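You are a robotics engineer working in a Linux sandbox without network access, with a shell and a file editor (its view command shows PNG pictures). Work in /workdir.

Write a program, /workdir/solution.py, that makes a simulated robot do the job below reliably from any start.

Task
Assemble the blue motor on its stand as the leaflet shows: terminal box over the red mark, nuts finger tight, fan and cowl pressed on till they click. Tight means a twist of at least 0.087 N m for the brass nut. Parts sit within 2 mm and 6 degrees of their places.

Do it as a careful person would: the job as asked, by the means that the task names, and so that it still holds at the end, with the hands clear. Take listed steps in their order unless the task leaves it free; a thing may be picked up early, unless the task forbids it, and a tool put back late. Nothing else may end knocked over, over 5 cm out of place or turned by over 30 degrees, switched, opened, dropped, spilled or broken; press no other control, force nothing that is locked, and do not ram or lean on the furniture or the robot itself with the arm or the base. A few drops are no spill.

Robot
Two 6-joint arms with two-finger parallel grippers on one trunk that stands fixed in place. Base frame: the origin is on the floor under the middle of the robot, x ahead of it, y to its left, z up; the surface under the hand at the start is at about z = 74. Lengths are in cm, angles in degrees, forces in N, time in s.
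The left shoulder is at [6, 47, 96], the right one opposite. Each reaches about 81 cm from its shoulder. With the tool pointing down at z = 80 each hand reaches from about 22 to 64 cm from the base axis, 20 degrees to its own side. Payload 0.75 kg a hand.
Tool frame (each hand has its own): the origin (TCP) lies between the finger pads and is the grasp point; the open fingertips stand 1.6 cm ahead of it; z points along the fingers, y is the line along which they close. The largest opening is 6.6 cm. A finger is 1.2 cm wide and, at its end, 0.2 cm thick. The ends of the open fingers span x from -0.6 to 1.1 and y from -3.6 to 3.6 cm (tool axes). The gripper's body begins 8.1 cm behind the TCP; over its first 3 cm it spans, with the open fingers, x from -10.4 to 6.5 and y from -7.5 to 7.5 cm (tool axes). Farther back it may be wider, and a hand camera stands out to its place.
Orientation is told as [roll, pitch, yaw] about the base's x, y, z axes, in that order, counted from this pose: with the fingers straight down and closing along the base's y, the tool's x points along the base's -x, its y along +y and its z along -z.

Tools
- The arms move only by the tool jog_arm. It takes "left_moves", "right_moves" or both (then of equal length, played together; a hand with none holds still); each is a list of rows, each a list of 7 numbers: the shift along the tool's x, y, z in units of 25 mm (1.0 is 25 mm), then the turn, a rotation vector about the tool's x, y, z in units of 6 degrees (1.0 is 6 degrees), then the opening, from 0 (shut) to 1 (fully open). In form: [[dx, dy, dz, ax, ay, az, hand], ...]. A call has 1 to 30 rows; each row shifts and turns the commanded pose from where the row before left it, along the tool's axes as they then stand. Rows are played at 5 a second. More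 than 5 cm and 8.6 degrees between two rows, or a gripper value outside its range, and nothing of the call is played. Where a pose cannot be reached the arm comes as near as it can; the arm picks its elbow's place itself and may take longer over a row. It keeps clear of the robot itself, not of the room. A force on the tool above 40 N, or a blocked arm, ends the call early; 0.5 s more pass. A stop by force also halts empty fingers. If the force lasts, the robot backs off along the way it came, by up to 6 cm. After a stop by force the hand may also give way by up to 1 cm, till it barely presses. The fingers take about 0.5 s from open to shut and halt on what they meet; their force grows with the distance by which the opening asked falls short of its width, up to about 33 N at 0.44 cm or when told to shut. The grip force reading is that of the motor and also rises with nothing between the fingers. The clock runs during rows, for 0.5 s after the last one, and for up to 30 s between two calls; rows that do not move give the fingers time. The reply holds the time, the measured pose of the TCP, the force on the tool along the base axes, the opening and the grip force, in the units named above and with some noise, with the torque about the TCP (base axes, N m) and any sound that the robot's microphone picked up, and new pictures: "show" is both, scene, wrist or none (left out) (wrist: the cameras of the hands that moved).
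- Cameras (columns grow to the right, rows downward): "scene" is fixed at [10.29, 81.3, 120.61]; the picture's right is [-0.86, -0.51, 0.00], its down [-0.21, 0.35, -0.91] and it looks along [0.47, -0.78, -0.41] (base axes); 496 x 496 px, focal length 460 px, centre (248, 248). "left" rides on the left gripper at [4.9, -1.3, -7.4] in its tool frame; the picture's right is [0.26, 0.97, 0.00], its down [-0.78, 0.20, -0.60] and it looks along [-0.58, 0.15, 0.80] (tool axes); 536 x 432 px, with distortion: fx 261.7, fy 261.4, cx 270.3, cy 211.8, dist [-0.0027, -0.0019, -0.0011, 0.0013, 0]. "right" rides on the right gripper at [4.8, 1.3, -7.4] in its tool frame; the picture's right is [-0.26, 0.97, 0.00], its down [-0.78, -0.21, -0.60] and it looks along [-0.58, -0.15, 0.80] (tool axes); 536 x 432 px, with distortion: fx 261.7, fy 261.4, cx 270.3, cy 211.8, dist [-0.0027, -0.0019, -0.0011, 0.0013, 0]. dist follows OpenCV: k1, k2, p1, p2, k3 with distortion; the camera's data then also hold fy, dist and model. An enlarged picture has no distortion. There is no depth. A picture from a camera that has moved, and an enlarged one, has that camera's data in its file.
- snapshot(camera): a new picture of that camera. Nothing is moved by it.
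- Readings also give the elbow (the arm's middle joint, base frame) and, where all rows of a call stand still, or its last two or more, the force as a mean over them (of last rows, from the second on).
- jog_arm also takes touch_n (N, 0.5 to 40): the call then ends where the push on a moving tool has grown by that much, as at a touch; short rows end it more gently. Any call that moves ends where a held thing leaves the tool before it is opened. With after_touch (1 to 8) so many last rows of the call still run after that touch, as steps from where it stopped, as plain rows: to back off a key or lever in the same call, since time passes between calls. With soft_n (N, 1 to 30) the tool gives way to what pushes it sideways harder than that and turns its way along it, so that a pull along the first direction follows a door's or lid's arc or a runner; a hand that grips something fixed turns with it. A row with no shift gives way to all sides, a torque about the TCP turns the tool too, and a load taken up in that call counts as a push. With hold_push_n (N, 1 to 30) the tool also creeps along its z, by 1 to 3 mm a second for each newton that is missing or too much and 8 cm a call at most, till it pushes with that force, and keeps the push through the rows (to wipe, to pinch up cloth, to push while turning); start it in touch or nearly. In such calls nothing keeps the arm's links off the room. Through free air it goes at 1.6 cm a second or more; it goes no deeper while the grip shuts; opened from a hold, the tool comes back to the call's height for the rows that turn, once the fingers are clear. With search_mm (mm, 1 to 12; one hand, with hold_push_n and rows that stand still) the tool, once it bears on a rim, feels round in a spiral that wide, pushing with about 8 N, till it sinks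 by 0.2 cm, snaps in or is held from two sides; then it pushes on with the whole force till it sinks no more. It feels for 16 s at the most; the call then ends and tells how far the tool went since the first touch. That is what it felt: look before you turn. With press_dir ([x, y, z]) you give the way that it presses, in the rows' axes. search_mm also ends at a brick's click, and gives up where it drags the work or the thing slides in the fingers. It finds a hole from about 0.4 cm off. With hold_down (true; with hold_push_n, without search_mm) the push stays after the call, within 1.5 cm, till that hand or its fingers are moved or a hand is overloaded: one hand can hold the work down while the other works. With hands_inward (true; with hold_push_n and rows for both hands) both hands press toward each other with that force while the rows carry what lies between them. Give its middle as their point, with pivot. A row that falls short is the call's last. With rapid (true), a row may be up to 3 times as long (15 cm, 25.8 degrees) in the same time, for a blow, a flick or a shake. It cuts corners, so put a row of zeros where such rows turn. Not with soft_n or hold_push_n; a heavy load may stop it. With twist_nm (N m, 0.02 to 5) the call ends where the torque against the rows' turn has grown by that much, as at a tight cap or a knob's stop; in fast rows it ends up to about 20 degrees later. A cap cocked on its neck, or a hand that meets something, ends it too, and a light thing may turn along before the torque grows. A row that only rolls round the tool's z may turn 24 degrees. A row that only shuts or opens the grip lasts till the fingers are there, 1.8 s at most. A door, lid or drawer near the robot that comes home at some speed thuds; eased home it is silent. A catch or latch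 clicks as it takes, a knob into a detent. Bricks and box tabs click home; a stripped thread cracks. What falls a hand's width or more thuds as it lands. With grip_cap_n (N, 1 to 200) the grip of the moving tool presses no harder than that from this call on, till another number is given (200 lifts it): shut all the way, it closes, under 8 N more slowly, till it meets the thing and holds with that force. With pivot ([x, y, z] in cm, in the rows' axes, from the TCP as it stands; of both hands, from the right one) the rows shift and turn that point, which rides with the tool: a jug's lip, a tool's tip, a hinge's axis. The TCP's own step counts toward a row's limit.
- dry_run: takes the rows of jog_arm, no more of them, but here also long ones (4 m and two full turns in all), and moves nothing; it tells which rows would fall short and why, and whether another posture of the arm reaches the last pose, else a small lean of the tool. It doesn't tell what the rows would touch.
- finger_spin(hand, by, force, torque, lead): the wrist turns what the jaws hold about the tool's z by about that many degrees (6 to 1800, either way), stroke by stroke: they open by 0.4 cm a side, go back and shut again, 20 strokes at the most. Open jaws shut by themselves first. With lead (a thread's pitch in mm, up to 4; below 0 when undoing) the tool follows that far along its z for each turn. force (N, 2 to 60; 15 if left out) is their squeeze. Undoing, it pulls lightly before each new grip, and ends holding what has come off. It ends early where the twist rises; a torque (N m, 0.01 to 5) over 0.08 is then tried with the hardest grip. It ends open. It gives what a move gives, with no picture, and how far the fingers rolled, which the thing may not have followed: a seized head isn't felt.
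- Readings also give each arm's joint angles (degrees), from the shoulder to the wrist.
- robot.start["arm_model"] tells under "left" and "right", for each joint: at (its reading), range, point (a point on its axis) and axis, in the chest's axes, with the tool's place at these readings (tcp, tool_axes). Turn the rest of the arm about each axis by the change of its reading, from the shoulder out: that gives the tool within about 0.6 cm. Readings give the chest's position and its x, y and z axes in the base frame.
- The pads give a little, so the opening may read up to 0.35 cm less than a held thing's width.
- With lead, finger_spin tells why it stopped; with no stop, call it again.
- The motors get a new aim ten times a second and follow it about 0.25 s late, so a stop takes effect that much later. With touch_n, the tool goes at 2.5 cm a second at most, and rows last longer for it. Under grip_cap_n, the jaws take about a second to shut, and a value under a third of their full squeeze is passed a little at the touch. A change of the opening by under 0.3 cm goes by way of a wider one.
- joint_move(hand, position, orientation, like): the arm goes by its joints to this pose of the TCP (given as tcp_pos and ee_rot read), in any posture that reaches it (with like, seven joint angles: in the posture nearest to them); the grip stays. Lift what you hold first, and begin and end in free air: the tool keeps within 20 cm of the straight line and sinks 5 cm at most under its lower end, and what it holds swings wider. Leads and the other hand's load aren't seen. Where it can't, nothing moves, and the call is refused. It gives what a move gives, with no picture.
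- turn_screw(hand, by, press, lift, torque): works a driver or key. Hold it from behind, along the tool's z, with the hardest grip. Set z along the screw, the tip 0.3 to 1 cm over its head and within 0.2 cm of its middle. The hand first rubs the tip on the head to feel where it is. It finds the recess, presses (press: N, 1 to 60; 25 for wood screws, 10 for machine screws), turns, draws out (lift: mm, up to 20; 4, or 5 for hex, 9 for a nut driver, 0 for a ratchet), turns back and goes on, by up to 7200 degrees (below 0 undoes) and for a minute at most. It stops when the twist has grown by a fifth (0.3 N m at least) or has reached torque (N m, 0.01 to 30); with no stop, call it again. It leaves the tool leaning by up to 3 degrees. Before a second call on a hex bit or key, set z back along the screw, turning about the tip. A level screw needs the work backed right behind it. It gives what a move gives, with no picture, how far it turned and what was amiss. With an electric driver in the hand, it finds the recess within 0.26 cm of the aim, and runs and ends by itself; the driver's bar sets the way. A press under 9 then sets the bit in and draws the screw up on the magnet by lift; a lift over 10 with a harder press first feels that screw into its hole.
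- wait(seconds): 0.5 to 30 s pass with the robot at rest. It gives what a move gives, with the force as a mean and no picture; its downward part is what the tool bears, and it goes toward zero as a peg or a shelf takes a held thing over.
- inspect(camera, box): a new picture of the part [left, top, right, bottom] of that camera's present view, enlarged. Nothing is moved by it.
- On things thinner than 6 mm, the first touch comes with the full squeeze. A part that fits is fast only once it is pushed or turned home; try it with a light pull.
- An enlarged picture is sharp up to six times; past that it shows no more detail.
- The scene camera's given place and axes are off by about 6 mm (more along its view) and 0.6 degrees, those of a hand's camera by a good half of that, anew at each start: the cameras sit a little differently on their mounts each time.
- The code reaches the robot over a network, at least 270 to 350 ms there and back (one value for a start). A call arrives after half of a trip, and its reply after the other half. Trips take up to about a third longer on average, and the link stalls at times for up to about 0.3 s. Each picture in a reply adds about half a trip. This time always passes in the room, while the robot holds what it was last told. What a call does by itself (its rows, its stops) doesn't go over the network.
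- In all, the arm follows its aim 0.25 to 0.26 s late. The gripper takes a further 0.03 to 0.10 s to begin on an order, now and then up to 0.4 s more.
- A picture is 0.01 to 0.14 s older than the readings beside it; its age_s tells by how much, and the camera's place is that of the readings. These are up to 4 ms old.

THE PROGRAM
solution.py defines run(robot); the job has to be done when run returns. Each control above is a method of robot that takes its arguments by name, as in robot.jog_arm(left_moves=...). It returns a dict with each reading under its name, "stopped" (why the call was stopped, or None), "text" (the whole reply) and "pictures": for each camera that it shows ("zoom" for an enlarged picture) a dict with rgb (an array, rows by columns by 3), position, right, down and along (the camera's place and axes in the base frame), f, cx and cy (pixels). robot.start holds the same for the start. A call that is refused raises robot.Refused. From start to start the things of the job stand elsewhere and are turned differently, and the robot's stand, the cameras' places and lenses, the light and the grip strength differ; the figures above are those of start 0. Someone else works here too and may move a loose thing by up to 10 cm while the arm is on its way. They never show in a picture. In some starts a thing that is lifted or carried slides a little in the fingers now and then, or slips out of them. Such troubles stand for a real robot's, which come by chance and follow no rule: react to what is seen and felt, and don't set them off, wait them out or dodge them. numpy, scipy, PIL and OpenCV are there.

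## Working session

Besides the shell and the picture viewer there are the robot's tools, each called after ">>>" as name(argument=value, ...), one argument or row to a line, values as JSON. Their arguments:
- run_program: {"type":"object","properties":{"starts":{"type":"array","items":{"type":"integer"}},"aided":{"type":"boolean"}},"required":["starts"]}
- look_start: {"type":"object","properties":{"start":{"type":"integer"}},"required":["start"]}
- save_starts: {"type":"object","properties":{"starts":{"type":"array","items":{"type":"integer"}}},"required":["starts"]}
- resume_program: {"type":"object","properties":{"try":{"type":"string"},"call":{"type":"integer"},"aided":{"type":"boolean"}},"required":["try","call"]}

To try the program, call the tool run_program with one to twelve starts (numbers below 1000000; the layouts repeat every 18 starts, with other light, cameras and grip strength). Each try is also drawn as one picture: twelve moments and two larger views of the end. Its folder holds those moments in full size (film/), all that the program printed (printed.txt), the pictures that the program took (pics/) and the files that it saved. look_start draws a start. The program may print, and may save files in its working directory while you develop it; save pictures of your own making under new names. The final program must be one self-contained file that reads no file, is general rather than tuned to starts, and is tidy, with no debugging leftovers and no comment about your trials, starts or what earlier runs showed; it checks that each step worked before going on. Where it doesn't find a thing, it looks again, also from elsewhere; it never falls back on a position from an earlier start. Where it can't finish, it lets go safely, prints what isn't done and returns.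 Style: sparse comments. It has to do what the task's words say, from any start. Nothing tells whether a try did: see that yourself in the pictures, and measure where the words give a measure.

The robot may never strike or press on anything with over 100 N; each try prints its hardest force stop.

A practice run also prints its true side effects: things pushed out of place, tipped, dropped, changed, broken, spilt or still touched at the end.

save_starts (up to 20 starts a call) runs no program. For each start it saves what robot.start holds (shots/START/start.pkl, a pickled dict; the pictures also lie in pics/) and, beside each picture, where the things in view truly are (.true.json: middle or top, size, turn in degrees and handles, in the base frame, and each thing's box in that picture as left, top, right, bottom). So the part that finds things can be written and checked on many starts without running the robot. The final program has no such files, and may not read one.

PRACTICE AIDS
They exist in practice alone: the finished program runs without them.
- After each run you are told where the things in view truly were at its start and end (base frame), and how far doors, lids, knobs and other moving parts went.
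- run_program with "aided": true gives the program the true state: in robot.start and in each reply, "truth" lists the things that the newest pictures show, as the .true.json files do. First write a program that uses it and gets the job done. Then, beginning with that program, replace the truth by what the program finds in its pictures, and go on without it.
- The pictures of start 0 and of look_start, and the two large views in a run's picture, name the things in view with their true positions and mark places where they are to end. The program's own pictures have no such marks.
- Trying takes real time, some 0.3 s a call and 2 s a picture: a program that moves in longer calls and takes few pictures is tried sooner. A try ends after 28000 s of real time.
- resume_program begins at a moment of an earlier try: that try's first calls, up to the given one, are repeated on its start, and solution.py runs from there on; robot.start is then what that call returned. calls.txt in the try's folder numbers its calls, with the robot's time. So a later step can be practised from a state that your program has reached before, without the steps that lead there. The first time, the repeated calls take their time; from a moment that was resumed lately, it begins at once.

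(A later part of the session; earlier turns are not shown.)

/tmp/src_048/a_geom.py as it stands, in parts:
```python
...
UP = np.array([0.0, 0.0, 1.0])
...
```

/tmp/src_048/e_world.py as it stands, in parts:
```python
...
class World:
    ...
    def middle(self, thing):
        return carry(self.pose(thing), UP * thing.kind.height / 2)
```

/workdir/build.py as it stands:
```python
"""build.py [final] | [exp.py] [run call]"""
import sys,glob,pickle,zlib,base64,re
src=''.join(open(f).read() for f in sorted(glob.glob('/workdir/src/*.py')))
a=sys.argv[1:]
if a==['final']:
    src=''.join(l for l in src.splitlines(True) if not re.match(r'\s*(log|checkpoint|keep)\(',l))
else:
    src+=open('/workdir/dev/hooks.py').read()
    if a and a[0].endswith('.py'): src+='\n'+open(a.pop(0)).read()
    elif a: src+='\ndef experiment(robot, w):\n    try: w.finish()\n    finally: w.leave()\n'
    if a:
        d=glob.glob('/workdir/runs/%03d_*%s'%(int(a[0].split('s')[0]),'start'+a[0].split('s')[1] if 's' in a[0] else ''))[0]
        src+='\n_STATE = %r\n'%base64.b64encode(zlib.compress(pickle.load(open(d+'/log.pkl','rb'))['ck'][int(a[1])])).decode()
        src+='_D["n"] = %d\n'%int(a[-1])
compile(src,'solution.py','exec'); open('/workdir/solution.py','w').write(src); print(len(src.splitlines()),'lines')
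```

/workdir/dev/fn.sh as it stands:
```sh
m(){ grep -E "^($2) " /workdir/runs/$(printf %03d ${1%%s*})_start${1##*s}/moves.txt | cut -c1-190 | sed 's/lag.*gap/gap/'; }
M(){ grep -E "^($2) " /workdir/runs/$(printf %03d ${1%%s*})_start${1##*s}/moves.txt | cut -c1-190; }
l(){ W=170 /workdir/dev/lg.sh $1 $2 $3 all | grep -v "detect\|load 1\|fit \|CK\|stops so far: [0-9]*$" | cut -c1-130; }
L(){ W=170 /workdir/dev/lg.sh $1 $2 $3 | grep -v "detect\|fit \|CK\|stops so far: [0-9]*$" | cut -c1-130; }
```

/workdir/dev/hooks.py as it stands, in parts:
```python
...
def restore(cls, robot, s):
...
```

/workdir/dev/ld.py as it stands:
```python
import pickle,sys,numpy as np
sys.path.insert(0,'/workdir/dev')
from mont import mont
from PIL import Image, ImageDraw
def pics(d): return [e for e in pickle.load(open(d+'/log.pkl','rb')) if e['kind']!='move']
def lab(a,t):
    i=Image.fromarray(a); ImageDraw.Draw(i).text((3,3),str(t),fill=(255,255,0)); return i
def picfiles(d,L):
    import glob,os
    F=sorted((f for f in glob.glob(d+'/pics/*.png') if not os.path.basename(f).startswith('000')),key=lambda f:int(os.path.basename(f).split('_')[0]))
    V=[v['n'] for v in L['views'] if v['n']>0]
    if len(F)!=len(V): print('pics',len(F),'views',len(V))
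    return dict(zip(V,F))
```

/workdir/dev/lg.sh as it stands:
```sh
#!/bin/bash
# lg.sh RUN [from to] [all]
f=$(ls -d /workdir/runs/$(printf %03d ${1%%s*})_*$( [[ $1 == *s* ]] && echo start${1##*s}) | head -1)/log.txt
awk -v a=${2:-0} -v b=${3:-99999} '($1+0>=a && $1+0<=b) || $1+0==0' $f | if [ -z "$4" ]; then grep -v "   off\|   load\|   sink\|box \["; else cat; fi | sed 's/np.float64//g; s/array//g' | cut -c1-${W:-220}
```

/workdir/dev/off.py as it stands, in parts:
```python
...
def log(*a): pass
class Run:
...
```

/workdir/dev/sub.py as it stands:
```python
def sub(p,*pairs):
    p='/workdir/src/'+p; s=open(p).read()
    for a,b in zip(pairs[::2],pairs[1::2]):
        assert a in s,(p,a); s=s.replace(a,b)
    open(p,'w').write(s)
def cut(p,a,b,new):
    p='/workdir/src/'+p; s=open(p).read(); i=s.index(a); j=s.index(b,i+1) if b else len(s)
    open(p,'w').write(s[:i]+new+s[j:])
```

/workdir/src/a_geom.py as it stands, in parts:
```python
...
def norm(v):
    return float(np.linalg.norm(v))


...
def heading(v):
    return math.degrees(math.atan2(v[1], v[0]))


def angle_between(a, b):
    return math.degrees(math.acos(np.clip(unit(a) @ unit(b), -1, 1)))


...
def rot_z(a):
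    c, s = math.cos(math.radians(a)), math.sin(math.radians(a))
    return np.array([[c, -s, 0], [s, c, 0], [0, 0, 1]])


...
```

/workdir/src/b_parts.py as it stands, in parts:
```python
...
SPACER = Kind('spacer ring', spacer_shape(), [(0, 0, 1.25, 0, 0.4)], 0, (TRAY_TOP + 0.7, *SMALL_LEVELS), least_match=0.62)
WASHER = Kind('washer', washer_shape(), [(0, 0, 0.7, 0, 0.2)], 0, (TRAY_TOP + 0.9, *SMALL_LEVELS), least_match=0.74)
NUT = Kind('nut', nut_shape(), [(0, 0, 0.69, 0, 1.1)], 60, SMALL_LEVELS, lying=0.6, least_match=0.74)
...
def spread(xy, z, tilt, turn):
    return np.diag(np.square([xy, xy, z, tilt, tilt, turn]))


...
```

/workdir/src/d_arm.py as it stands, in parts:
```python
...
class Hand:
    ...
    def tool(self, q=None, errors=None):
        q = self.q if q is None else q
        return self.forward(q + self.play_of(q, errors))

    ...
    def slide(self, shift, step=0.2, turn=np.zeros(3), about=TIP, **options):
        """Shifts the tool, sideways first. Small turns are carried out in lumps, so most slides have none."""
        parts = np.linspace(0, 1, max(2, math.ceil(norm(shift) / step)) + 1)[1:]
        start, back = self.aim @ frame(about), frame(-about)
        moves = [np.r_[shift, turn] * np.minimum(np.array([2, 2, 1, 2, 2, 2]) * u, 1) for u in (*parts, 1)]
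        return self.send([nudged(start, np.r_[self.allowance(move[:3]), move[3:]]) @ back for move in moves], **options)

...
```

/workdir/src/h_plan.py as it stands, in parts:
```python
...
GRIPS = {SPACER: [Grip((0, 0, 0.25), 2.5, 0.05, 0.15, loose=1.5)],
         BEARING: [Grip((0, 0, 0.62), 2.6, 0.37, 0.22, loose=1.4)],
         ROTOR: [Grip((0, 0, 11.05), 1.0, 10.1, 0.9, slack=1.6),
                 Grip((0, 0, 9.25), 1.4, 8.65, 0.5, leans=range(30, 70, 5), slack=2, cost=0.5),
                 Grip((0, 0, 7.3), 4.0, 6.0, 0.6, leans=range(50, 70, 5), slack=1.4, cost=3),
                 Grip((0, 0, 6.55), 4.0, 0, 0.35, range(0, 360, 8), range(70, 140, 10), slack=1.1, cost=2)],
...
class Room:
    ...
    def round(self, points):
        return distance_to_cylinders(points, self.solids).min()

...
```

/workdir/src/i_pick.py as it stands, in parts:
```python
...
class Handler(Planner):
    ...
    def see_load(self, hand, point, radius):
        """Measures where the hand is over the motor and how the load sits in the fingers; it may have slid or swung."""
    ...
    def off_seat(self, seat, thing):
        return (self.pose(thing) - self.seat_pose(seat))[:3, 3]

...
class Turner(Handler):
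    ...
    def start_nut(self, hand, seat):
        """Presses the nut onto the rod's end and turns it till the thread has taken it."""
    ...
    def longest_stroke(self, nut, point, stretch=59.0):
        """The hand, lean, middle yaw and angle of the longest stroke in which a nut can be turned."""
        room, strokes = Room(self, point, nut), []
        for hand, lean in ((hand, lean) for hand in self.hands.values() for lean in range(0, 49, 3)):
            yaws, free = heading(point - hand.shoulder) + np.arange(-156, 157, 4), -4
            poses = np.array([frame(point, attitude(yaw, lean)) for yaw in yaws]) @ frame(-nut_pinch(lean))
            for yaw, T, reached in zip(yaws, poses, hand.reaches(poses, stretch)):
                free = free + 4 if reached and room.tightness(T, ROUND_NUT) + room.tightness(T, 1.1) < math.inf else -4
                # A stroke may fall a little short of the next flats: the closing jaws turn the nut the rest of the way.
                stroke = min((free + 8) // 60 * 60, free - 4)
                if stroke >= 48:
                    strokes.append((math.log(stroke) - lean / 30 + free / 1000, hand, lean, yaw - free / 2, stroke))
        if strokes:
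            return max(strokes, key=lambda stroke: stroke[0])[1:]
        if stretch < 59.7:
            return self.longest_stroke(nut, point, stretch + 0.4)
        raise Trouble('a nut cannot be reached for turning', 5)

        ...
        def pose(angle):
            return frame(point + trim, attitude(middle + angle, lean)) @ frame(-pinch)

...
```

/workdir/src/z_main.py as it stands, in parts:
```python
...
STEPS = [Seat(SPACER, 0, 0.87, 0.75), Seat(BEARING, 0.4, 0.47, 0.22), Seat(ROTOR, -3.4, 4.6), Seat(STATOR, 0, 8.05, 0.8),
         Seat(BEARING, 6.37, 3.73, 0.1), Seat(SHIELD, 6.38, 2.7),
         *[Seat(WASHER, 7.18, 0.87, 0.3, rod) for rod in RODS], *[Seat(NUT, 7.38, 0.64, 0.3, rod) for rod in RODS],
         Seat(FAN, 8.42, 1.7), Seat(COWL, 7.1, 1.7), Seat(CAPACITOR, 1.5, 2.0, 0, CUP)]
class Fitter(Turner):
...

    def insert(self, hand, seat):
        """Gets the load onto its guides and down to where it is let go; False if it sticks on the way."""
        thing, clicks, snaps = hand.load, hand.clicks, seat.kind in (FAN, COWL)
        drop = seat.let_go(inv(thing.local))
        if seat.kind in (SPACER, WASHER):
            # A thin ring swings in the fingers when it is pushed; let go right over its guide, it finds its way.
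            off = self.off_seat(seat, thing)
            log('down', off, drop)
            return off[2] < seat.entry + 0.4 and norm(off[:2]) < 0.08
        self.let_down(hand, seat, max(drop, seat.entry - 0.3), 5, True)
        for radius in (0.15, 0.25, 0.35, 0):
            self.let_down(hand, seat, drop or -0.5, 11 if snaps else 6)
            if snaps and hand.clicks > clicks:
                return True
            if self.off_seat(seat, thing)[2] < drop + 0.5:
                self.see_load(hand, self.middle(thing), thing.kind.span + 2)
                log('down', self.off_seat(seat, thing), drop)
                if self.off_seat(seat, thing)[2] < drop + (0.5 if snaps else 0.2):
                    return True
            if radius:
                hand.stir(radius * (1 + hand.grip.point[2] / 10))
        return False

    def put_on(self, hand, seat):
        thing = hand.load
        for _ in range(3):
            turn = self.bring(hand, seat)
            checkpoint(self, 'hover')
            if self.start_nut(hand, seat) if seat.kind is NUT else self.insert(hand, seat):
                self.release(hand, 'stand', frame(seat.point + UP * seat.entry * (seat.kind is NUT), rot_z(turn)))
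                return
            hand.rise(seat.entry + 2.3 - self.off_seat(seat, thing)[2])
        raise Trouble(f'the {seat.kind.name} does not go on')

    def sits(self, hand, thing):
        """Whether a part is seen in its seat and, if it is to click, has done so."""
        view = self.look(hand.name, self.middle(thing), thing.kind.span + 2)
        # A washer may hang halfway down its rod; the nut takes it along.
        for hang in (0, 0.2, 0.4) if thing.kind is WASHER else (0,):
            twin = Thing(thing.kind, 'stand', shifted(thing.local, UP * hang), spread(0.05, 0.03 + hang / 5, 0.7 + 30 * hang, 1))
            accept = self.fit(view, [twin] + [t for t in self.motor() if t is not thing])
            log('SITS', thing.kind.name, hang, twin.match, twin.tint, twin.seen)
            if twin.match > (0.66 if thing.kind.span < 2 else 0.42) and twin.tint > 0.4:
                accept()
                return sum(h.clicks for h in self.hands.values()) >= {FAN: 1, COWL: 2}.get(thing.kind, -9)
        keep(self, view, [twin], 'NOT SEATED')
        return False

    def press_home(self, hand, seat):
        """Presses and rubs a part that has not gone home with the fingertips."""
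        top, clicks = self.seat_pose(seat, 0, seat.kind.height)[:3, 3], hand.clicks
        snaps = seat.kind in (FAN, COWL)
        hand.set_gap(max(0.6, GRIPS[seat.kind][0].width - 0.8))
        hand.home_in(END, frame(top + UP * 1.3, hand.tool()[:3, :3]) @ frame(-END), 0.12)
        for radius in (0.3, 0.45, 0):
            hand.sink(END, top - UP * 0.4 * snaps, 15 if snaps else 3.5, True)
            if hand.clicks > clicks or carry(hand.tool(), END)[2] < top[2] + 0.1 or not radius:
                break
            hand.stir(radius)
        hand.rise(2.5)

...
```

View /tmp/a.png

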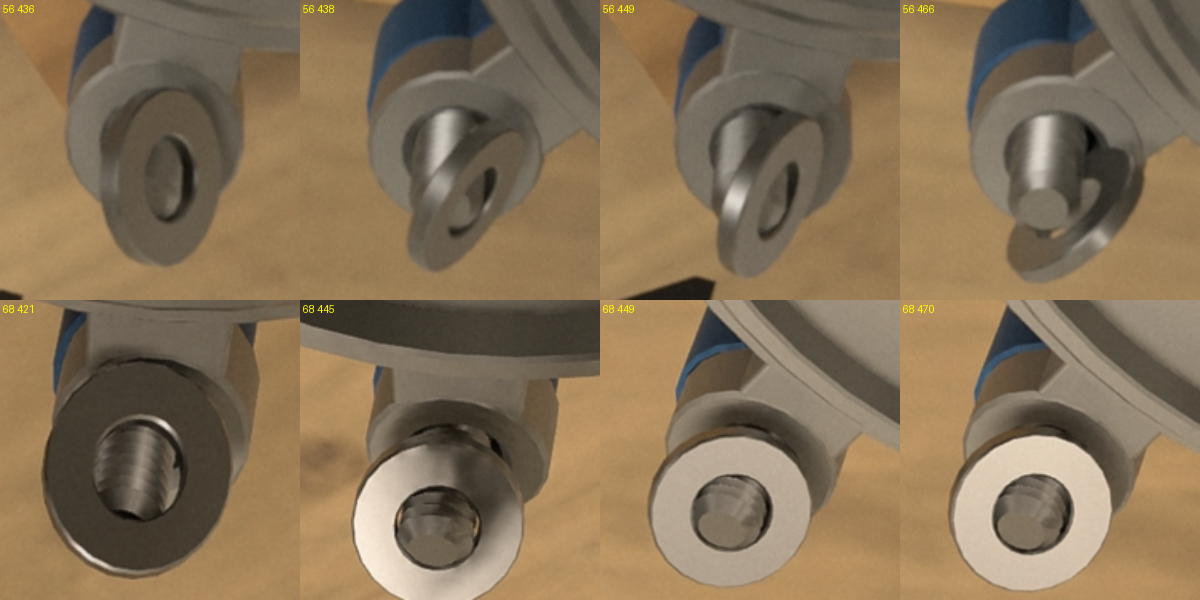

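```bash
cd /workdir && cat > dev/t57.py <<'E'
exec(open('/workdir/dev/off.py').read())
import re
for d in sorted(sum((glob.glob('/workdir/runs/%03d_start*'%int(a)) for a in sys.argv[1:]),[])):
    lines=open(d+'/log.txt').read().split('\n'); R=None
    mv={int(l.split()[0]):np.array([float(x) for x in re.search(r'tcp \[(.*?)\]',l)[1].split()]) for l in open(d+'/moves.txt') if 'tcp' in l}
    for i,l in enumerate(lines):
        if ' SITS washer' in l:
            prev=[k for k in lines[max(0,i-6):i] if ' down ' in k]
            if not prev: continue
            R=R or Run(d.split('/')[-1]); n=int(prev[-1].split()[0]); w=restore(Fitter,None,pickle.loads(R.L['ck'][n]))
            h=[h for h in w.hands.values() if h.load][0]; T=h.tool(); Y=rot_z(90-heading(T[:,1]))
            off=w.off_seat(STEPS[w.done],h.load)
            print(d[-2:],n,w.done-6,h.name[0],'lean %2.0f'%angle_between(T[:3,2],-UP),'off',Y@off,'open',Y@(mv[n+1]-mv[max(k for k in mv if k<=n)]),'tilt',np.degrees(Y@w.pose(h.load)[:3,2])[:2].round(0),'local',h.load.local[:3,3],l.split()[3])
E
python dev/t57.py 51
```

```text
55 459 0 l lean  9 off [ 0.04 -0.02  1.08] open [-0.05  0.03 -0.09] tilt [-1. -0.] local [0.55 0.02 1.46] 0.91
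55 486 1 l lean  4 off [-0.01  0.02  1.05] open [-0.01  0.01 -0.28] tilt [-1.  1.] local [0.31 0.02 1.41] 0.89
55 518 2 l lean  1 off [0.   0.02 1.18] open [ 0.04 -0.07  0.02] tilt [-1.  0.] local [0.35 0.02 1.56] 0.87
55 549 3 l lean 20 off [-0.01  0.02  1.03] open [-0.02 -0.02 -0.16] tilt [1. 0.] local [0.47 0.01 1.34] 0.80
56 343 0 l lean  2 off [-0.    0.01  0.99] open [ 0.04 -0.01 -0.01] tilt [ 0. -0.] local [0.5  0.01 1.5 ] 0.78
56 369 1 l lean  1 off [ 0.02 -0.    0.96] open [-0.05 -0.01 -0.1 ] tilt [-0. -0.] local [0.11 0.02 1.27] 0.65
56 369 1 l lean  1 off [ 0.02 -0.    0.96] open [-0.05 -0.01 -0.1 ] tilt [-0. -0.] local [0.11 0.02 1.27] 0.84
56 402 2 l lean  0 off [-0.   -0.    1.14] open [-0.02 -0.01  0.01] tilt [-1.  0.] local [0.51 0.01 1.5 ] 0.61
56 402 2 l lean  0 off [-0.   -0.    1.14] open [-0.02 -0.01  0.01] tilt [-1.  0.] local [0.51 0.01 1.5 ] 0.86
56 433 3 l lean 12 off [-0.04  0.02  0.95] open [-0.13 -0.02 -0.23] tilt [0. 0.] local [ 0.54 -0.    1.54] 0.42
56 433 3 l lean 12 off [-0.04  0.02  0.95] open [-0.13 -0.02 -0.23] tilt [0. 0.] local [ 0.54 -0.    1.54] 0.47
59 335 0 l lean  3 off [ 0.01 -0.05  1.09] open [-0.05  0.02  0.09] tilt [ 0. -0.] local [ 0.32 -0.04  1.4 ] 0.75
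59 365 1 l lean  7 off [ 0.05 -0.01  1.14] open [-0.03 -0.01 -0.02] tilt [-1.  0.] local [ 0.33 -0.03  1.36] 0.81
59 391 2 l lean  4 off [-0.   -0.05  0.99] open [-0.01  0.02 -0.09] tilt [ 1. -1.] local [ 0.36 -0.02  1.36] 0.83
59 420 3 l lean 18 off [ 0.02 -0.    1.11] open [0.01 0.01 0.03] tilt [-0.  0.] local [ 0.43 -0.02  1.31] 0.82
61 340 0 l lean  9 off [ 0.01 -0.03  1.13] open [-0.03  0.08 -0.19] tilt [-0.  0.] local [0.26 0.02 1.38] 0.65
61 340 0 l lean  9 off [ 0.01 -0.03  1.13] open [-0.03  0.08 -0.19] tilt [-0.  0.] local [0.26 0.02 1.38] 0.80
61 367 1 l lean  3 off [-0.03 -0.04  1.16] open [-0.03  0.01  0.03] tilt [-0.  0.] local [0.32 0.02 1.35] 0.74
61 394 2 l lean  8 off [-0.05  0.01  0.78] open [ 0.02 -0.05 -0.07] tilt [-0. -1.] local [0.46 0.04 1.47] 0.67
61 416 3 l lean 20 off [-0.02 -0.03  1.08] open [-0.01 -0.05 -0.01] tilt [1. 0.] local [0.61 0.01 1.5 ] 0.28
61 416 3 l lean 20 off [-0.02 -0.03  1.08] open [-0.01 -0.05 -0.01] tilt [1. 0.] local [0.61 0.01 1.5 ] 0.40
62 344 0 l lean  2 off [-0.04  0.01  0.86] open [-0.01 -0.01 -0.03] tilt [-0.  0.] local [ 0.21 -0.02  1.3 ] 0.89
62 370 1 l lean  0 off [0.02 0.   0.98] open [ 0.02  0.04 -0.03] tilt [ 0. -0.] local [ 0.42 -0.02  1.41] 0.80
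62 396 2 l lean  1 off [-0.01  0.01  1.13] open [-0.01  0.03 -0.13] tilt [-1.  0.] local [ 0.32 -0.02  1.41] 0.84
62 421 3 l lean 12 off [0.03 0.01 0.94] open [-0.02 -0.01  0.13] tilt [0. 1.] local [ 0.38 -0.02  1.38] 0.88
68 333 0 r lean 28 off [-0.01 -0.01  0.98] open [-0.01  0.03 -0.02] tilt [0. 1.] local [ 0.52 -0.02  1.22] 0.74
68 359 1 r lean 20 off [ 0.01 -0.02  1.05] open [-0.   -0.03 -0.02] tilt [-1. -0.] local [ 0.32 -0.02  1.36] 0.68
68 392 2 l lean 13 off [-0.03 -0.01  1.08] open [0.06 0.   0.02] tilt [-0. -0.] local [0.42 0.02 1.4 ] 0.84
68 418 3 l lean 37 off [-0.04 -0.02  0.63] open [-0.   -0.14  0.  ] tilt [1. 0.] local [0.7  0.04 1.27] 0.46
68 418 3 l lean 37 off [-0.04 -0.02  0.63] open [-0.   -0.14  0.  ] tilt [1. 0.] local [0.7  0.04 1.27] 0.42
69 348 0 l lean  1 off [0.   0.03 1.1 ] open [-0.06 -0.04 -0.11] tilt [-2. -1.] local [ 0.41 -0.    1.44] 0.67
69 378 1 l lean  4 off [-0.   -0.01  1.08] open [ 0.2  -0.02  0.58] tilt [-1.  0.] local [ 0.39 -0.    1.43] 0.82
69 401 2 l lean  0 off [-0.03  0.01  1.1 ] open [-0.05  0.06 -0.1 ] tilt [-1. -0.] local [ 0.24 -0.01  1.38] 0.79
69 440 3 l lean 21 off [-0.03  0.01  1.08] open [0.08 0.02 0.28] tilt [-0. -0.] local [ 0.34 -0.    1.45] 0.75
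71 349 0 l lean  0 off [-0.01  0.05  1.02] open [-0.01  0.01 -0.07] tilt [-1.  0.] local [0.31 0.   1.3 ] 0.39
71 349 0 l lean  0 off [-0.01  0.05  1.02] open [-0.01  0.01 -0.07] tilt [-1.  0.] local [0.31 0.   1.3 ] 0.35
71 396 1 l lean  2 off [-0.03  0.    0.92] open [ 0.    0.   -0.05] tilt [-1.  1.] local [0.18 0.01 1.31] 0.85
71 423 2 l lean  0 off [-0.   -0.05  0.94] open [ 0.04 -0.01 -0.03] tilt [0. 1.] local [0.29 0.02 1.42] 0.75
71 447 3 l lean 11 off [-0.01  0.04  0.91] open [-0.03 -0.    0.04] tilt [1. 1.] local [0.39 0.01 1.41] 0.89
```

```bash
cd /workdir; . dev/fn.sh; for s in 37 38 39 42 46 49; do echo "== $s"; awk '/CK step 6 /{p=1} /CK step 10 /{p=0} p' runs/048_start$s/log.txt | awk '/CK hover/{p=1; printf "\n%s:",$1} /SITS|bring/{if(p)printf " => %s %s",$2,$4; p=0} p&&/ sink /{gsub(/[\[\]]/," "); printf " (%s,%s,%s|%s)",$3,$4,$5,$8} p&&/ load 0/{printf " L%s",$5} p&&/ down /{gsub(/[\[\]]/," "); printf " down %s",$5}' | cut -c1-330; done
```

```text
== 37

368: (-0.04,-0.02,-0.52|2.1) (-0.04,-0.04,-0.28|2.) (0.04,-0.07,0.2|-0.4) down 0.27 => SITS 0.85
410: (0.05,-0.08,-0.67|-0.6) (0.07,-0.02,-0.7|-1.1) (-0.03,0.11,-0.75|0.3) (0.01,0.09,-0.31|-0.4) (0.05,0.04,0.15|0.3) down 0.32 => SITS 0.77
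445: (-0.04,0.,-0.65|3.2) (-0.01,-0.02,-0.5|2.4) (-0.02,-0.01,-0.13|1.6) (-0.01,-0.,0.07|2.4) down 0.4 => SITS 0.74
489: (0.04,-0.06,-0.7|2.4) (-0.02,0.,-0.7|1.4) (-0.07,0.07,-0.62|2.7) (0.01,-0.,-0.17|2.) (0.06,-0.06,0.14|1.8) down 0.33 => SITS 0.82
== 38

423: (0.04,-0.04,-0.49|1.5) (0.04,-0.04,-0.24|3.6) (0.05,-0.05,-0.02|2.) down 0.49 => SITS 0.67
448: (0.04,-0.03,-0.48|1.5) (-0.01,-0.06,-0.46|1.6) (-0.08,-0.05,-0.4|2.) (-0.17,0.03,-0.25|3.1) => bring 315
514: (0.09,-0.09,-0.54|2.) (0.04,-0.06,-0.53|0.7) (-0.12,0.02,-0.51|1.5) => bring 300
== 39

410: (0.08,-0.01,-0.59|2.3) (0.08,0.,-0.38|2.4) (0.03,0.02,-0.16|2.7) (-0.01,0.02,0.08|2.8) down 0.39 => SITS 0.82
448: (-0.01,-0.03,-0.43|0.8) (-0.08,0.05,-0.29|2.) (-0.05,0.01,0.04|7.9) down 0.43 => SITS 0.71
475: (-0.06,0.03,-0.72|2.6) (0.01,-0.04,-0.23|2.8) (0.01,-0.03,-0.09|1.7) (-0.05,0.03,-0.03|2.9) down 0.5 => SITS 0.90
513: (0.06,-0.02,-0.48|-0.7) (0.07,-0.02,-0.3|-0.2) (0.04,0.01,-0.34|-0.7) (0.02,0.03,-0.22|-0.5) (-0.02,0.07,-0.26|0.2) (-0.08,0.06,-0.02|0.5) down 0.49 => SITS 0.84
== 42

350: (0.04,0.02,-0.71|1.9) (-0.03,-0.05,-0.46|2.1) (-0.07,-0.01,-0.43|2.5) (-0.09,-0.02,-0.24|3.5) => bring 150
377: (-0.06,0.06,-0.69|1.6) (-0.06,0.08,-0.39|6.) down 0.86 => SITS 0.23
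458: (0.02,-0.,-0.53|1.5) (0.04,-0.,-0.22|1.9) (0.03,0.01,0.05|2.3) down 0.42 => SITS 0.59
514: (0.01,-0.03,-0.67|1.4) (-0.1,0.06,-0.48|1.2) (-0.14,0.09,-0.36|3.8) (-0.02,0.07,-0.02|1.9) down 0.49 => SITS 0.56
== 46

488: (0.01,0.05,-0.69|0.7) (-0.07,-0.06,-0.52|2.7) (-0.09,-0.12,-0.35|4.6) (-0.06,-0.11,-0.28|5.2) down 0.75 => SITS 0.54
548: (0.03,-0.09,-0.4|0.1) (0.03,0.01,-0.33|2.) (0.01,0.11,-0.08|1.8) down 0.55 => SITS 0.80
588: (0.05,-0.02,-0.59|0.1) (0.01,0.07,-0.61|0.4) (0.09,-0.02,-0.08|-0.3) (0.1,-0.02,0.18|-1.6) down 0.29 => SITS 0.85
614: (0.08,-0.03,-0.75|0.9) (0.07,-0.01,-0.57|2.6) (0.02,0.02,-0.58|2.1) (0.02,0.04,-0.17|1.8) (0.04,0.02,0.08|2.3) down 0.39 => SITS 0.86
== 49

413: (0.03,-0.09,-0.57|0.9) (-0.08,-0.01,-0.56|1.7) (-0.,-0.05,-0.09|1.3) (-0.03,-0.02,-0.08|0.6) down 0.55 => SITS 0.56
475: (0.05,0.04,-0.46|1.2) (0.,0.07,-0.44|1.4) (-0.01,0.06,-0.17|3.6) (-0.03,0.01,0.06|2.4) down 0.41 => SITS 0.64
522: (-0.02,-0.04,-0.44|1.7) (-0.06,0.,-0.25|2.6) (-0.08,0.01,-0.15|3.4) (-0.01,-0.06,0.19|2.1) down 0.28 => SITS 0.63
564: (0.03,-0.08,-0.7|0.9) (-0.02,-0.02,-0.75|1.7) (-0.01,-0.03,-0.39|0.9) (-0.02,-0.02,-0.17|-1.1) (-0.03,-0.01,-0.18|0.1) (-0.05,-0.03,0.06|1.7) down 0.41 => SITS 0.79
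```

```bash
cd /workdir && python - <<'E'
exec(open('/workdir/dev/sub.py').read())
sub('z_main.py','''    def insert(self, hand, seat):''','''    def thread_washer(self, hand, seat):
        """Lowers a washer over its rod by sight; it tips in the fingers long before a touch can be felt."""
        washer = hand.load
        for _ in range(16):
            off, tilt = self.off_seat(seat, washer), angle_between(self.pose(washer)[:3, 2], UP)
            log('   thread', off, tilt, washer.match, hand.force[2])
            if off[2] < 0.52 or tilt > 22:
                return tilt < 22 and norm(off[:2]) < 0.2
            hand.slide(np.r_[-0.7 * off[:2], -0.14 * (norm(off[:2]) < 0.065 or off[2] < 0.7 and tilt < 8)])
            self.see_load(hand, self.middle(washer), 3.7)
        return False

    def insert(self, hand, seat):''',
'''        if seat.kind in (SPACER, WASHER):
            # A thin ring swings in the fingers when it is pushed; let go right over its guide, it finds its way.
''','''        if seat.kind is SPACER:
            # The ring swings in the fingers when it is pushed; let go right over its pocket, it finds its way.
''',
'''            if self.start_nut(hand, seat) if seat.kind is NUT else self.insert(hand, seat):
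''','''            if {NUT: self.start_nut, WASHER: self.thread_washer}.get(seat.kind, self.insert)(hand, seat):
''','''max(0.6, GRIPS''','''max(0.85, GRIPS''',
'''for hang in (0, 0.2, 0.4) if''','''for hang in (0, 0.2, 0.35, 0.5) if''',
'''spread(0.05, 0.03 + hang / 5, 0.7 + 30 * hang, 1)''','''spread(0.05, 0.03 + hang / 8, 0.7 + 6 * hang, 1)''')
E
. dev/fn.sh; L 51s71 625 739 | grep -v snug | cut -c1-110 | head -24; for s in 55 59 61 62 68 69; do L 51s$s 0 9999 | grep "NUT\|stroke" | awk '{gsub(/[\[\]]/," "); if($2=="NUT") printf "%s:%s/%s ",$1,$3,$7; else printf "| %s %s %s ",$3,$4,$5}'; echo; done
```

```text
639 pull -0.00 [-7.2  5.  -1.5]
643 stroke left 0 300
647 NUT 0.64 0.94 [-0.01  0.01  0.55] 7.51
653    turned 1989.53 130.09 [-0.09 -0.07  0.08] [ 0.13 -0.02  0.14] 1.14 1.14 [ 0.1  -0.03  0.02] [ 8.5 -4.8 
657    turned 1709.57 150.00 [-0.03 -0.07  0.01] [ 0.02 -0.02  0.08] 1.14 1.14 [0.09 0.04 0.03] [ 9.3 -6.2 -0.
661    turned 1409.80 150.00 [-0.   -0.01  0.08] [ 0.02 -0.04  0.13] 1.14 1.14 [0.13 0.22 0.02] [12.9 -9.3 -0.
665    turned 1109.82 150.00 [ 0.06 -0.02  0.04] [ 0.02 -0.03  0.14] 1.14 1.14 [0.2  0.19 0.01] [ 9.7 -6.2  0.
669    turned 810.13 150.00 [-0.01  0.16 -0.01] [-0.17 -0.02  0.06] 1.18 1.18 [-0.05  0.03  0.03] [15.3 -9.4  
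674    turned 510.45 150.00 [-0.05  0.   -0.11] [-0.04 -0.04 -0.02] 1.18 1.18 [0.11 0.16 0.05] [ 7.5 -5.1  0.1
678   ! jog_arm stopped in row 24 (left hand): the torque grew by the amount asked; the commanded pose is now 
678    turned 210.88 150.00 [-0.11 -0.09  0.09] [ 0.03 -0.07  0.17] 1.18 1.18 [0.15 0.15 0.03] [ 8.1 -5.6  4.7
689 NUT 0.81 0.98 [-0.    0.04  1.03] 12.48
689 TROUBLE a nut is not tight
690 plan nut 2.24 left 0.00 [-3.68 -3.68  7.38]
698 gap 1.14 for 1.20
700 taken [ 0.05  0.01 -0.08 -0.18 -0.56  0.7 ] [ 0.8  0.  -5. ]
700 bring 2.09 240
731 pull 0.23 [-4.   2.1 -0.5]
734 TROUBLE a nut cannot be reached for turning
734 TROUBLE a nut cannot be reached for turning
739 END real 1955 cpu 121 clock 1404.00
| right 3 180 587:0.88/0.62 646:0.88/0.11 | left 6 120 697:0.95/0.62 783:0.95/0.07 | left 0 300 814:0.87/0.67 858:0.94/0.06 
| left 9 120 473:0.96/0.6 563:0.98/0.07 | left 12 116 597:0.98/0.62 685:0.97/0.05 | left 0 300 722:0.90/0.65 764:0.88/0. 
| left 6 120 475:0.95/0.62 558:0.93/0.08 | left 6 116 600:0.83/0.66 690:0.85/0.1 | left 0 300 735:0.79/0.68 786:0.80/-0.05 
| left 0 300 467:0.96/0.66 510:0.94/0.08 | left 0 300 542:0.87/0.65 583:0.87/0.01 | left 0 300 619:0.84/0.66 662:0.89/0. | left 15 108 700:0.95/0.67 792:0.93/-0.12 
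| right 0 300 524:0.84/0.59 565:0.84/0.06 | right 18 116 606:0.93/0.62 691:0.92/-0.13 | right 0 300 742:0.91/0.65 788:0.90/-0.01 | right 0 300 834:0.93/0.61 883:0.87/0.05 
| left 6 120 485:0.95/0.62 571:0.96/0.03 | left 9 120 612:0.93/0.57 700:0.97/-0.04 | left 0 300 735:0.86/0.62 776:0.86/-0. 
```

```bash
cd /workdir && cat dev/t21.py | head -50; (python dev/t21.py 0 1 2 3 4 5 6 7 8 > /tmp/o1.txt 2>&1 &  python dev/t21.py 9 10 11 12 13 14 15 16 17 > /tmp/o2.txt 2>&1; wait); cat /tmp/o1.txt /tmp/o2.txt | cut -c1-420
```

```text
"""offline plan of the whole job"""
exec(open('/workdir/dev/t17.py').read().split("if __name__")[0])
for s in map(int,sys.argv[1:]) if sys.argv[1:] else range(18):
    w=world(s); out=[]; t0=time.time()
    w.things.append(Thing(NUT,'bench',next(t for t in w.things if t.kind is NUT).local.copy())); extra=w.things[-1]; extra.local[2,3]-=30
    for seat in STEPS:
        t=next((t for t in w.things if t.kind is seat.kind and t.anchor=='bench'),None)
        if t is None: out.append('-'); continue
        o=seat.kind.name[:3]+':'
        if t is extra: t.local[2,3]+=30
        try:
          for leg in range(6):
            u=t
            if t.kind is STATOR:
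                legs,way=w.sliding_plan(t,seat); p,P=legs[0]
                if way: u,p=way[0],w.aside(way[0],[T for _,Q in legs for T in Q]); o+=u.kind.name[:3]
            else: p=w.plan(t,seat)
            o+='%s%d'%(p.hand.name[0].upper(),angle_between(p.grasp[:3,2],-UP)+.5)
            if u.kind is STATOR and len(legs)>1: u.local=P[-1]
            elif p.seat is seat: break
            else: u.local=w.seat_pose(p.seat)
            o+='(%d,%d)'%tuple(u.local[:2,3])
          t.anchor,t.local='stand',frame(seat.point)
          if t.kind is NUT: h,l,m,st=w.longest_stroke(t,w.seat_pose(seat,0,.55)[:3,3]); o+='~%s%d/%d'%(h.name[0].upper(),l,st)
        except Trouble as e: o+='XXXX'
        t.anchor,t.local='stand',frame(seat.point); out.append(o)
    print(s,*out,'%.0fs'%(time.time()-t0),flush=True)
0 spa:L25 bea:L25 rot:L80(40,-3)L55 sta:R42(45,-6)R3(43,1)L31 bea:L25 end:R8(45,-4)L25 was:L25 was:L30 was:L12 was:L40 nut:L25~L27/60 nut:L30~L33/60 nut:L12~L18/108 nut:L40~L45/48 fan:L30 cow:R0(42,-9)L30 cap:L0(39,6)R45 34s
1 spa:L0 bea:L0 rot:L55 sta:R25 bea:L0 end:R0(27,-4)L0 was:L0 was:L0 was:L0 was:L16 nut:L0~L0/300 nut:L0~L0/300 nut:L0~L0/300 nut:L16~L24/108 fan:L4 cow:R0(27,-4)L4 cap:R16 18s
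2 spa:L0 bea:L0 rot:L20 sta:endL0(32,18)R25(34,6)L20 bea:L0 end:L0 was:L0 was:L0 was:L0 was:L12 nut:L0~L0/300 nut:L0~L0/300 nut:L0~L0/300 nut:L12~L15/108 fan:L0 cow:R0(32,1)L0 cap:R0(34,0)L8 25s
3 spa:L16 bea:L25 rot:L25 sta:R25 bea:L20 end:R8 was:L20 was:L16 was:L4 was:R35 nut:L20~R0/300 nut:L20~L30/108 nut:L4~L6/120 nut:L35~R12/120 fan:L0(31,3)R8 cow:R12 cap:R8 11s
4 spa:L0 bea:L0 rot:L0 sta:endR8(27,-18)capR0(24,-7)R3(28,2)L20 bea:L0 end:R0(27,3)L0 was:L0 was:L0 was:L0 was:L0 nut:L0~L0/300 nut:L0~L0/300 nut:L0~L0/300 nut:L0~L0/300 fan:L0 cow:R0(27,3)L0 cap:L0 40s
5 spa:L8 bea:L8 rot:L35 sta:R31(35,7)L20 bea:L12 end:R0(35,0)L12 was:L12 was:L12 was:L0 was:L25 nut:L12~L15/108 nut:L12~L18/108 nut:L0~L0/300 nut:L25~L27/60 fan:L12 cow:R0(35,0)L12 cap:R25 20s
6 spa:L0 bea:L0 rot:L0 sta:endL12(32,22)R2(34,5)L20 bea:L0 end:L0 was:L0 was:L0 was:L0 was:L8 nut:L0~L0/300 nut:L0~L0/300 nut:L0~L0/300 nut:L12~L15/116 fan:L0 cow:R0(35,0)L0 cap:L8 27s
7 spa:L4 bea:L4 rot:L25 sta:endR0(33,-19)capL0(30,16)R3(33,5)L20 bea:L8 end:R0(33,0)L8 was:L4 was:L8 was:L0 was:L20 nut:L4~L6/116 nut:L8~L9/116 nut:L0~L0/300 nut:L20~L36/108 fan:L8 cow:R0(33,0)L8 cap:R30 35s
8 spa:L0 bea:L0 rot:L30 sta:R5(52,-20)R31 bea:L0 end:R0(28,-4)L0 was:L0 was:L0 was:L0 was:L12 nut:L0~L0/300 nut:L0~L0/300 nut:L0~L0/300 nut:L12~L18/120 fan:L0 cow:R0(28,-4)L0 cap:L0(30,-3)R12 21s
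9 spa:L4 bea:L4 rot:R30 sta:R20 bea:L8 end:L8 was:L8 was:L8 was:L0 - nut:L8~R3/180 nut:L8~L9/116 nut:L0~L0/300 nut:L20~R27/108 fan:L8 cow:R0(31,-6)L12 cap:R8 12s
10 spa:L25 bea:L25 rot:R40 sta:R20 bea:R20 end:R0 was:L30 was:L25 was:L12 was:R25 nut:L30~R0/300 nut:L25~R15/116 nut:L12~R0/300 nut:L40~R0/300 fan:L0(32,3)R0 cow:R0 cap:R8 14s
11 spa:L0 bea:L0 rot:L4 sta:endR0(33,-20)R42(34,4)L20 bea:L4 end:R0(33,0)L4 was:L0 was:L4 was:L0 was:L16 nut:L0~L0/300 nut:L4~L3/120 nut:L0~L0/300 nut:L16~L24/108 fan:L4 cow:R0(33,0)L4 cap:R35 27s
12 spa:L0 bea:L0 rot:L20 sta:endR0(32,-24)R3(33,5)L20 bea:L8 end:R0(32,1)L8 was:L4 was:L8 was:L0 was:L20 nut:L4~L6/120 nut:L8~L9/120 nut:L0~L0/300 nut:L20~L33/108 fan:L8 cow:R0(32,0)L8 cap:R25 28s
13 spa:L0 bea:L0 rot:L30 sta:endR0(36,-13)R20(38,6)L20 bea:L4 end:R0(36,-3)L4 was:L0 was:L4 was:L0 was:L16 nut:L0~L0/300 nut:L4~L6/120 nut:L0~L0/300 nut:L16~L27/108 fan:L4 cow:R0(36,-3)L4 cap:R50 25s
14 spa:L25 bea:R30 rot:L25 sta:R3(51,-27)R20 bea:R8 end:R0 was:L25 was:L20 was:L8 was:R20 nut:L25~R0/300 nut:L20~R24/108 nut:L8~R0/300 nut:L35~R0/300 fan:L0(29,0)R4 cow:R4 cap:R25 18s
15 spa:L0 bea:L0 rot:L8 sta:endR45(62,-3)R3(34,6)L20 bea:L4 end:R45 was:L4 was:L4 was:L0 was:L16 nut:L4~L3/120 nut:L4~L6/120 nut:L0~L0/300 nut:L16~L30/108 fan:L8 cow:R0(32,1)L8 cap:R30 25s
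16 spa:L0 bea:L0 rot:L8 sta:endL8(31,17)R2(33,3)L20 bea:L4 end:L4 was:L4 was:L4 was:L0 was:L16 nut:L4~L3/120 nut:L4~L6/120 nut:L0~L0/300 nut:L16~L30/108 fan:L8 cow:R0(31,0)L8 cap:R25 19s
17 spa:L0 bea:L0 rot:L0 sta:endL0(32,18)R25(33,5)L20 bea:L0 end:L0 was:L0 was:L0 was:L0 was:L4 nut:L0~L0/300 nut:L0~L0/300 nut:L0~L0/300 nut:L4~L6/120 fan:L0 cow:R0(33,0)L0 cap:L0 22s
```

```bash
cd /workdir && python - <<'E'
exec(open('/workdir/dev/sub.py').read())
sub('i_pick.py','math.log(stroke) - lean / 30','math.log(stroke) - lean / 20')
E
python build.py && python -m pyflakes solution.py | head
```

```text
2213 lines
python3.13: No module named pyflakes
```

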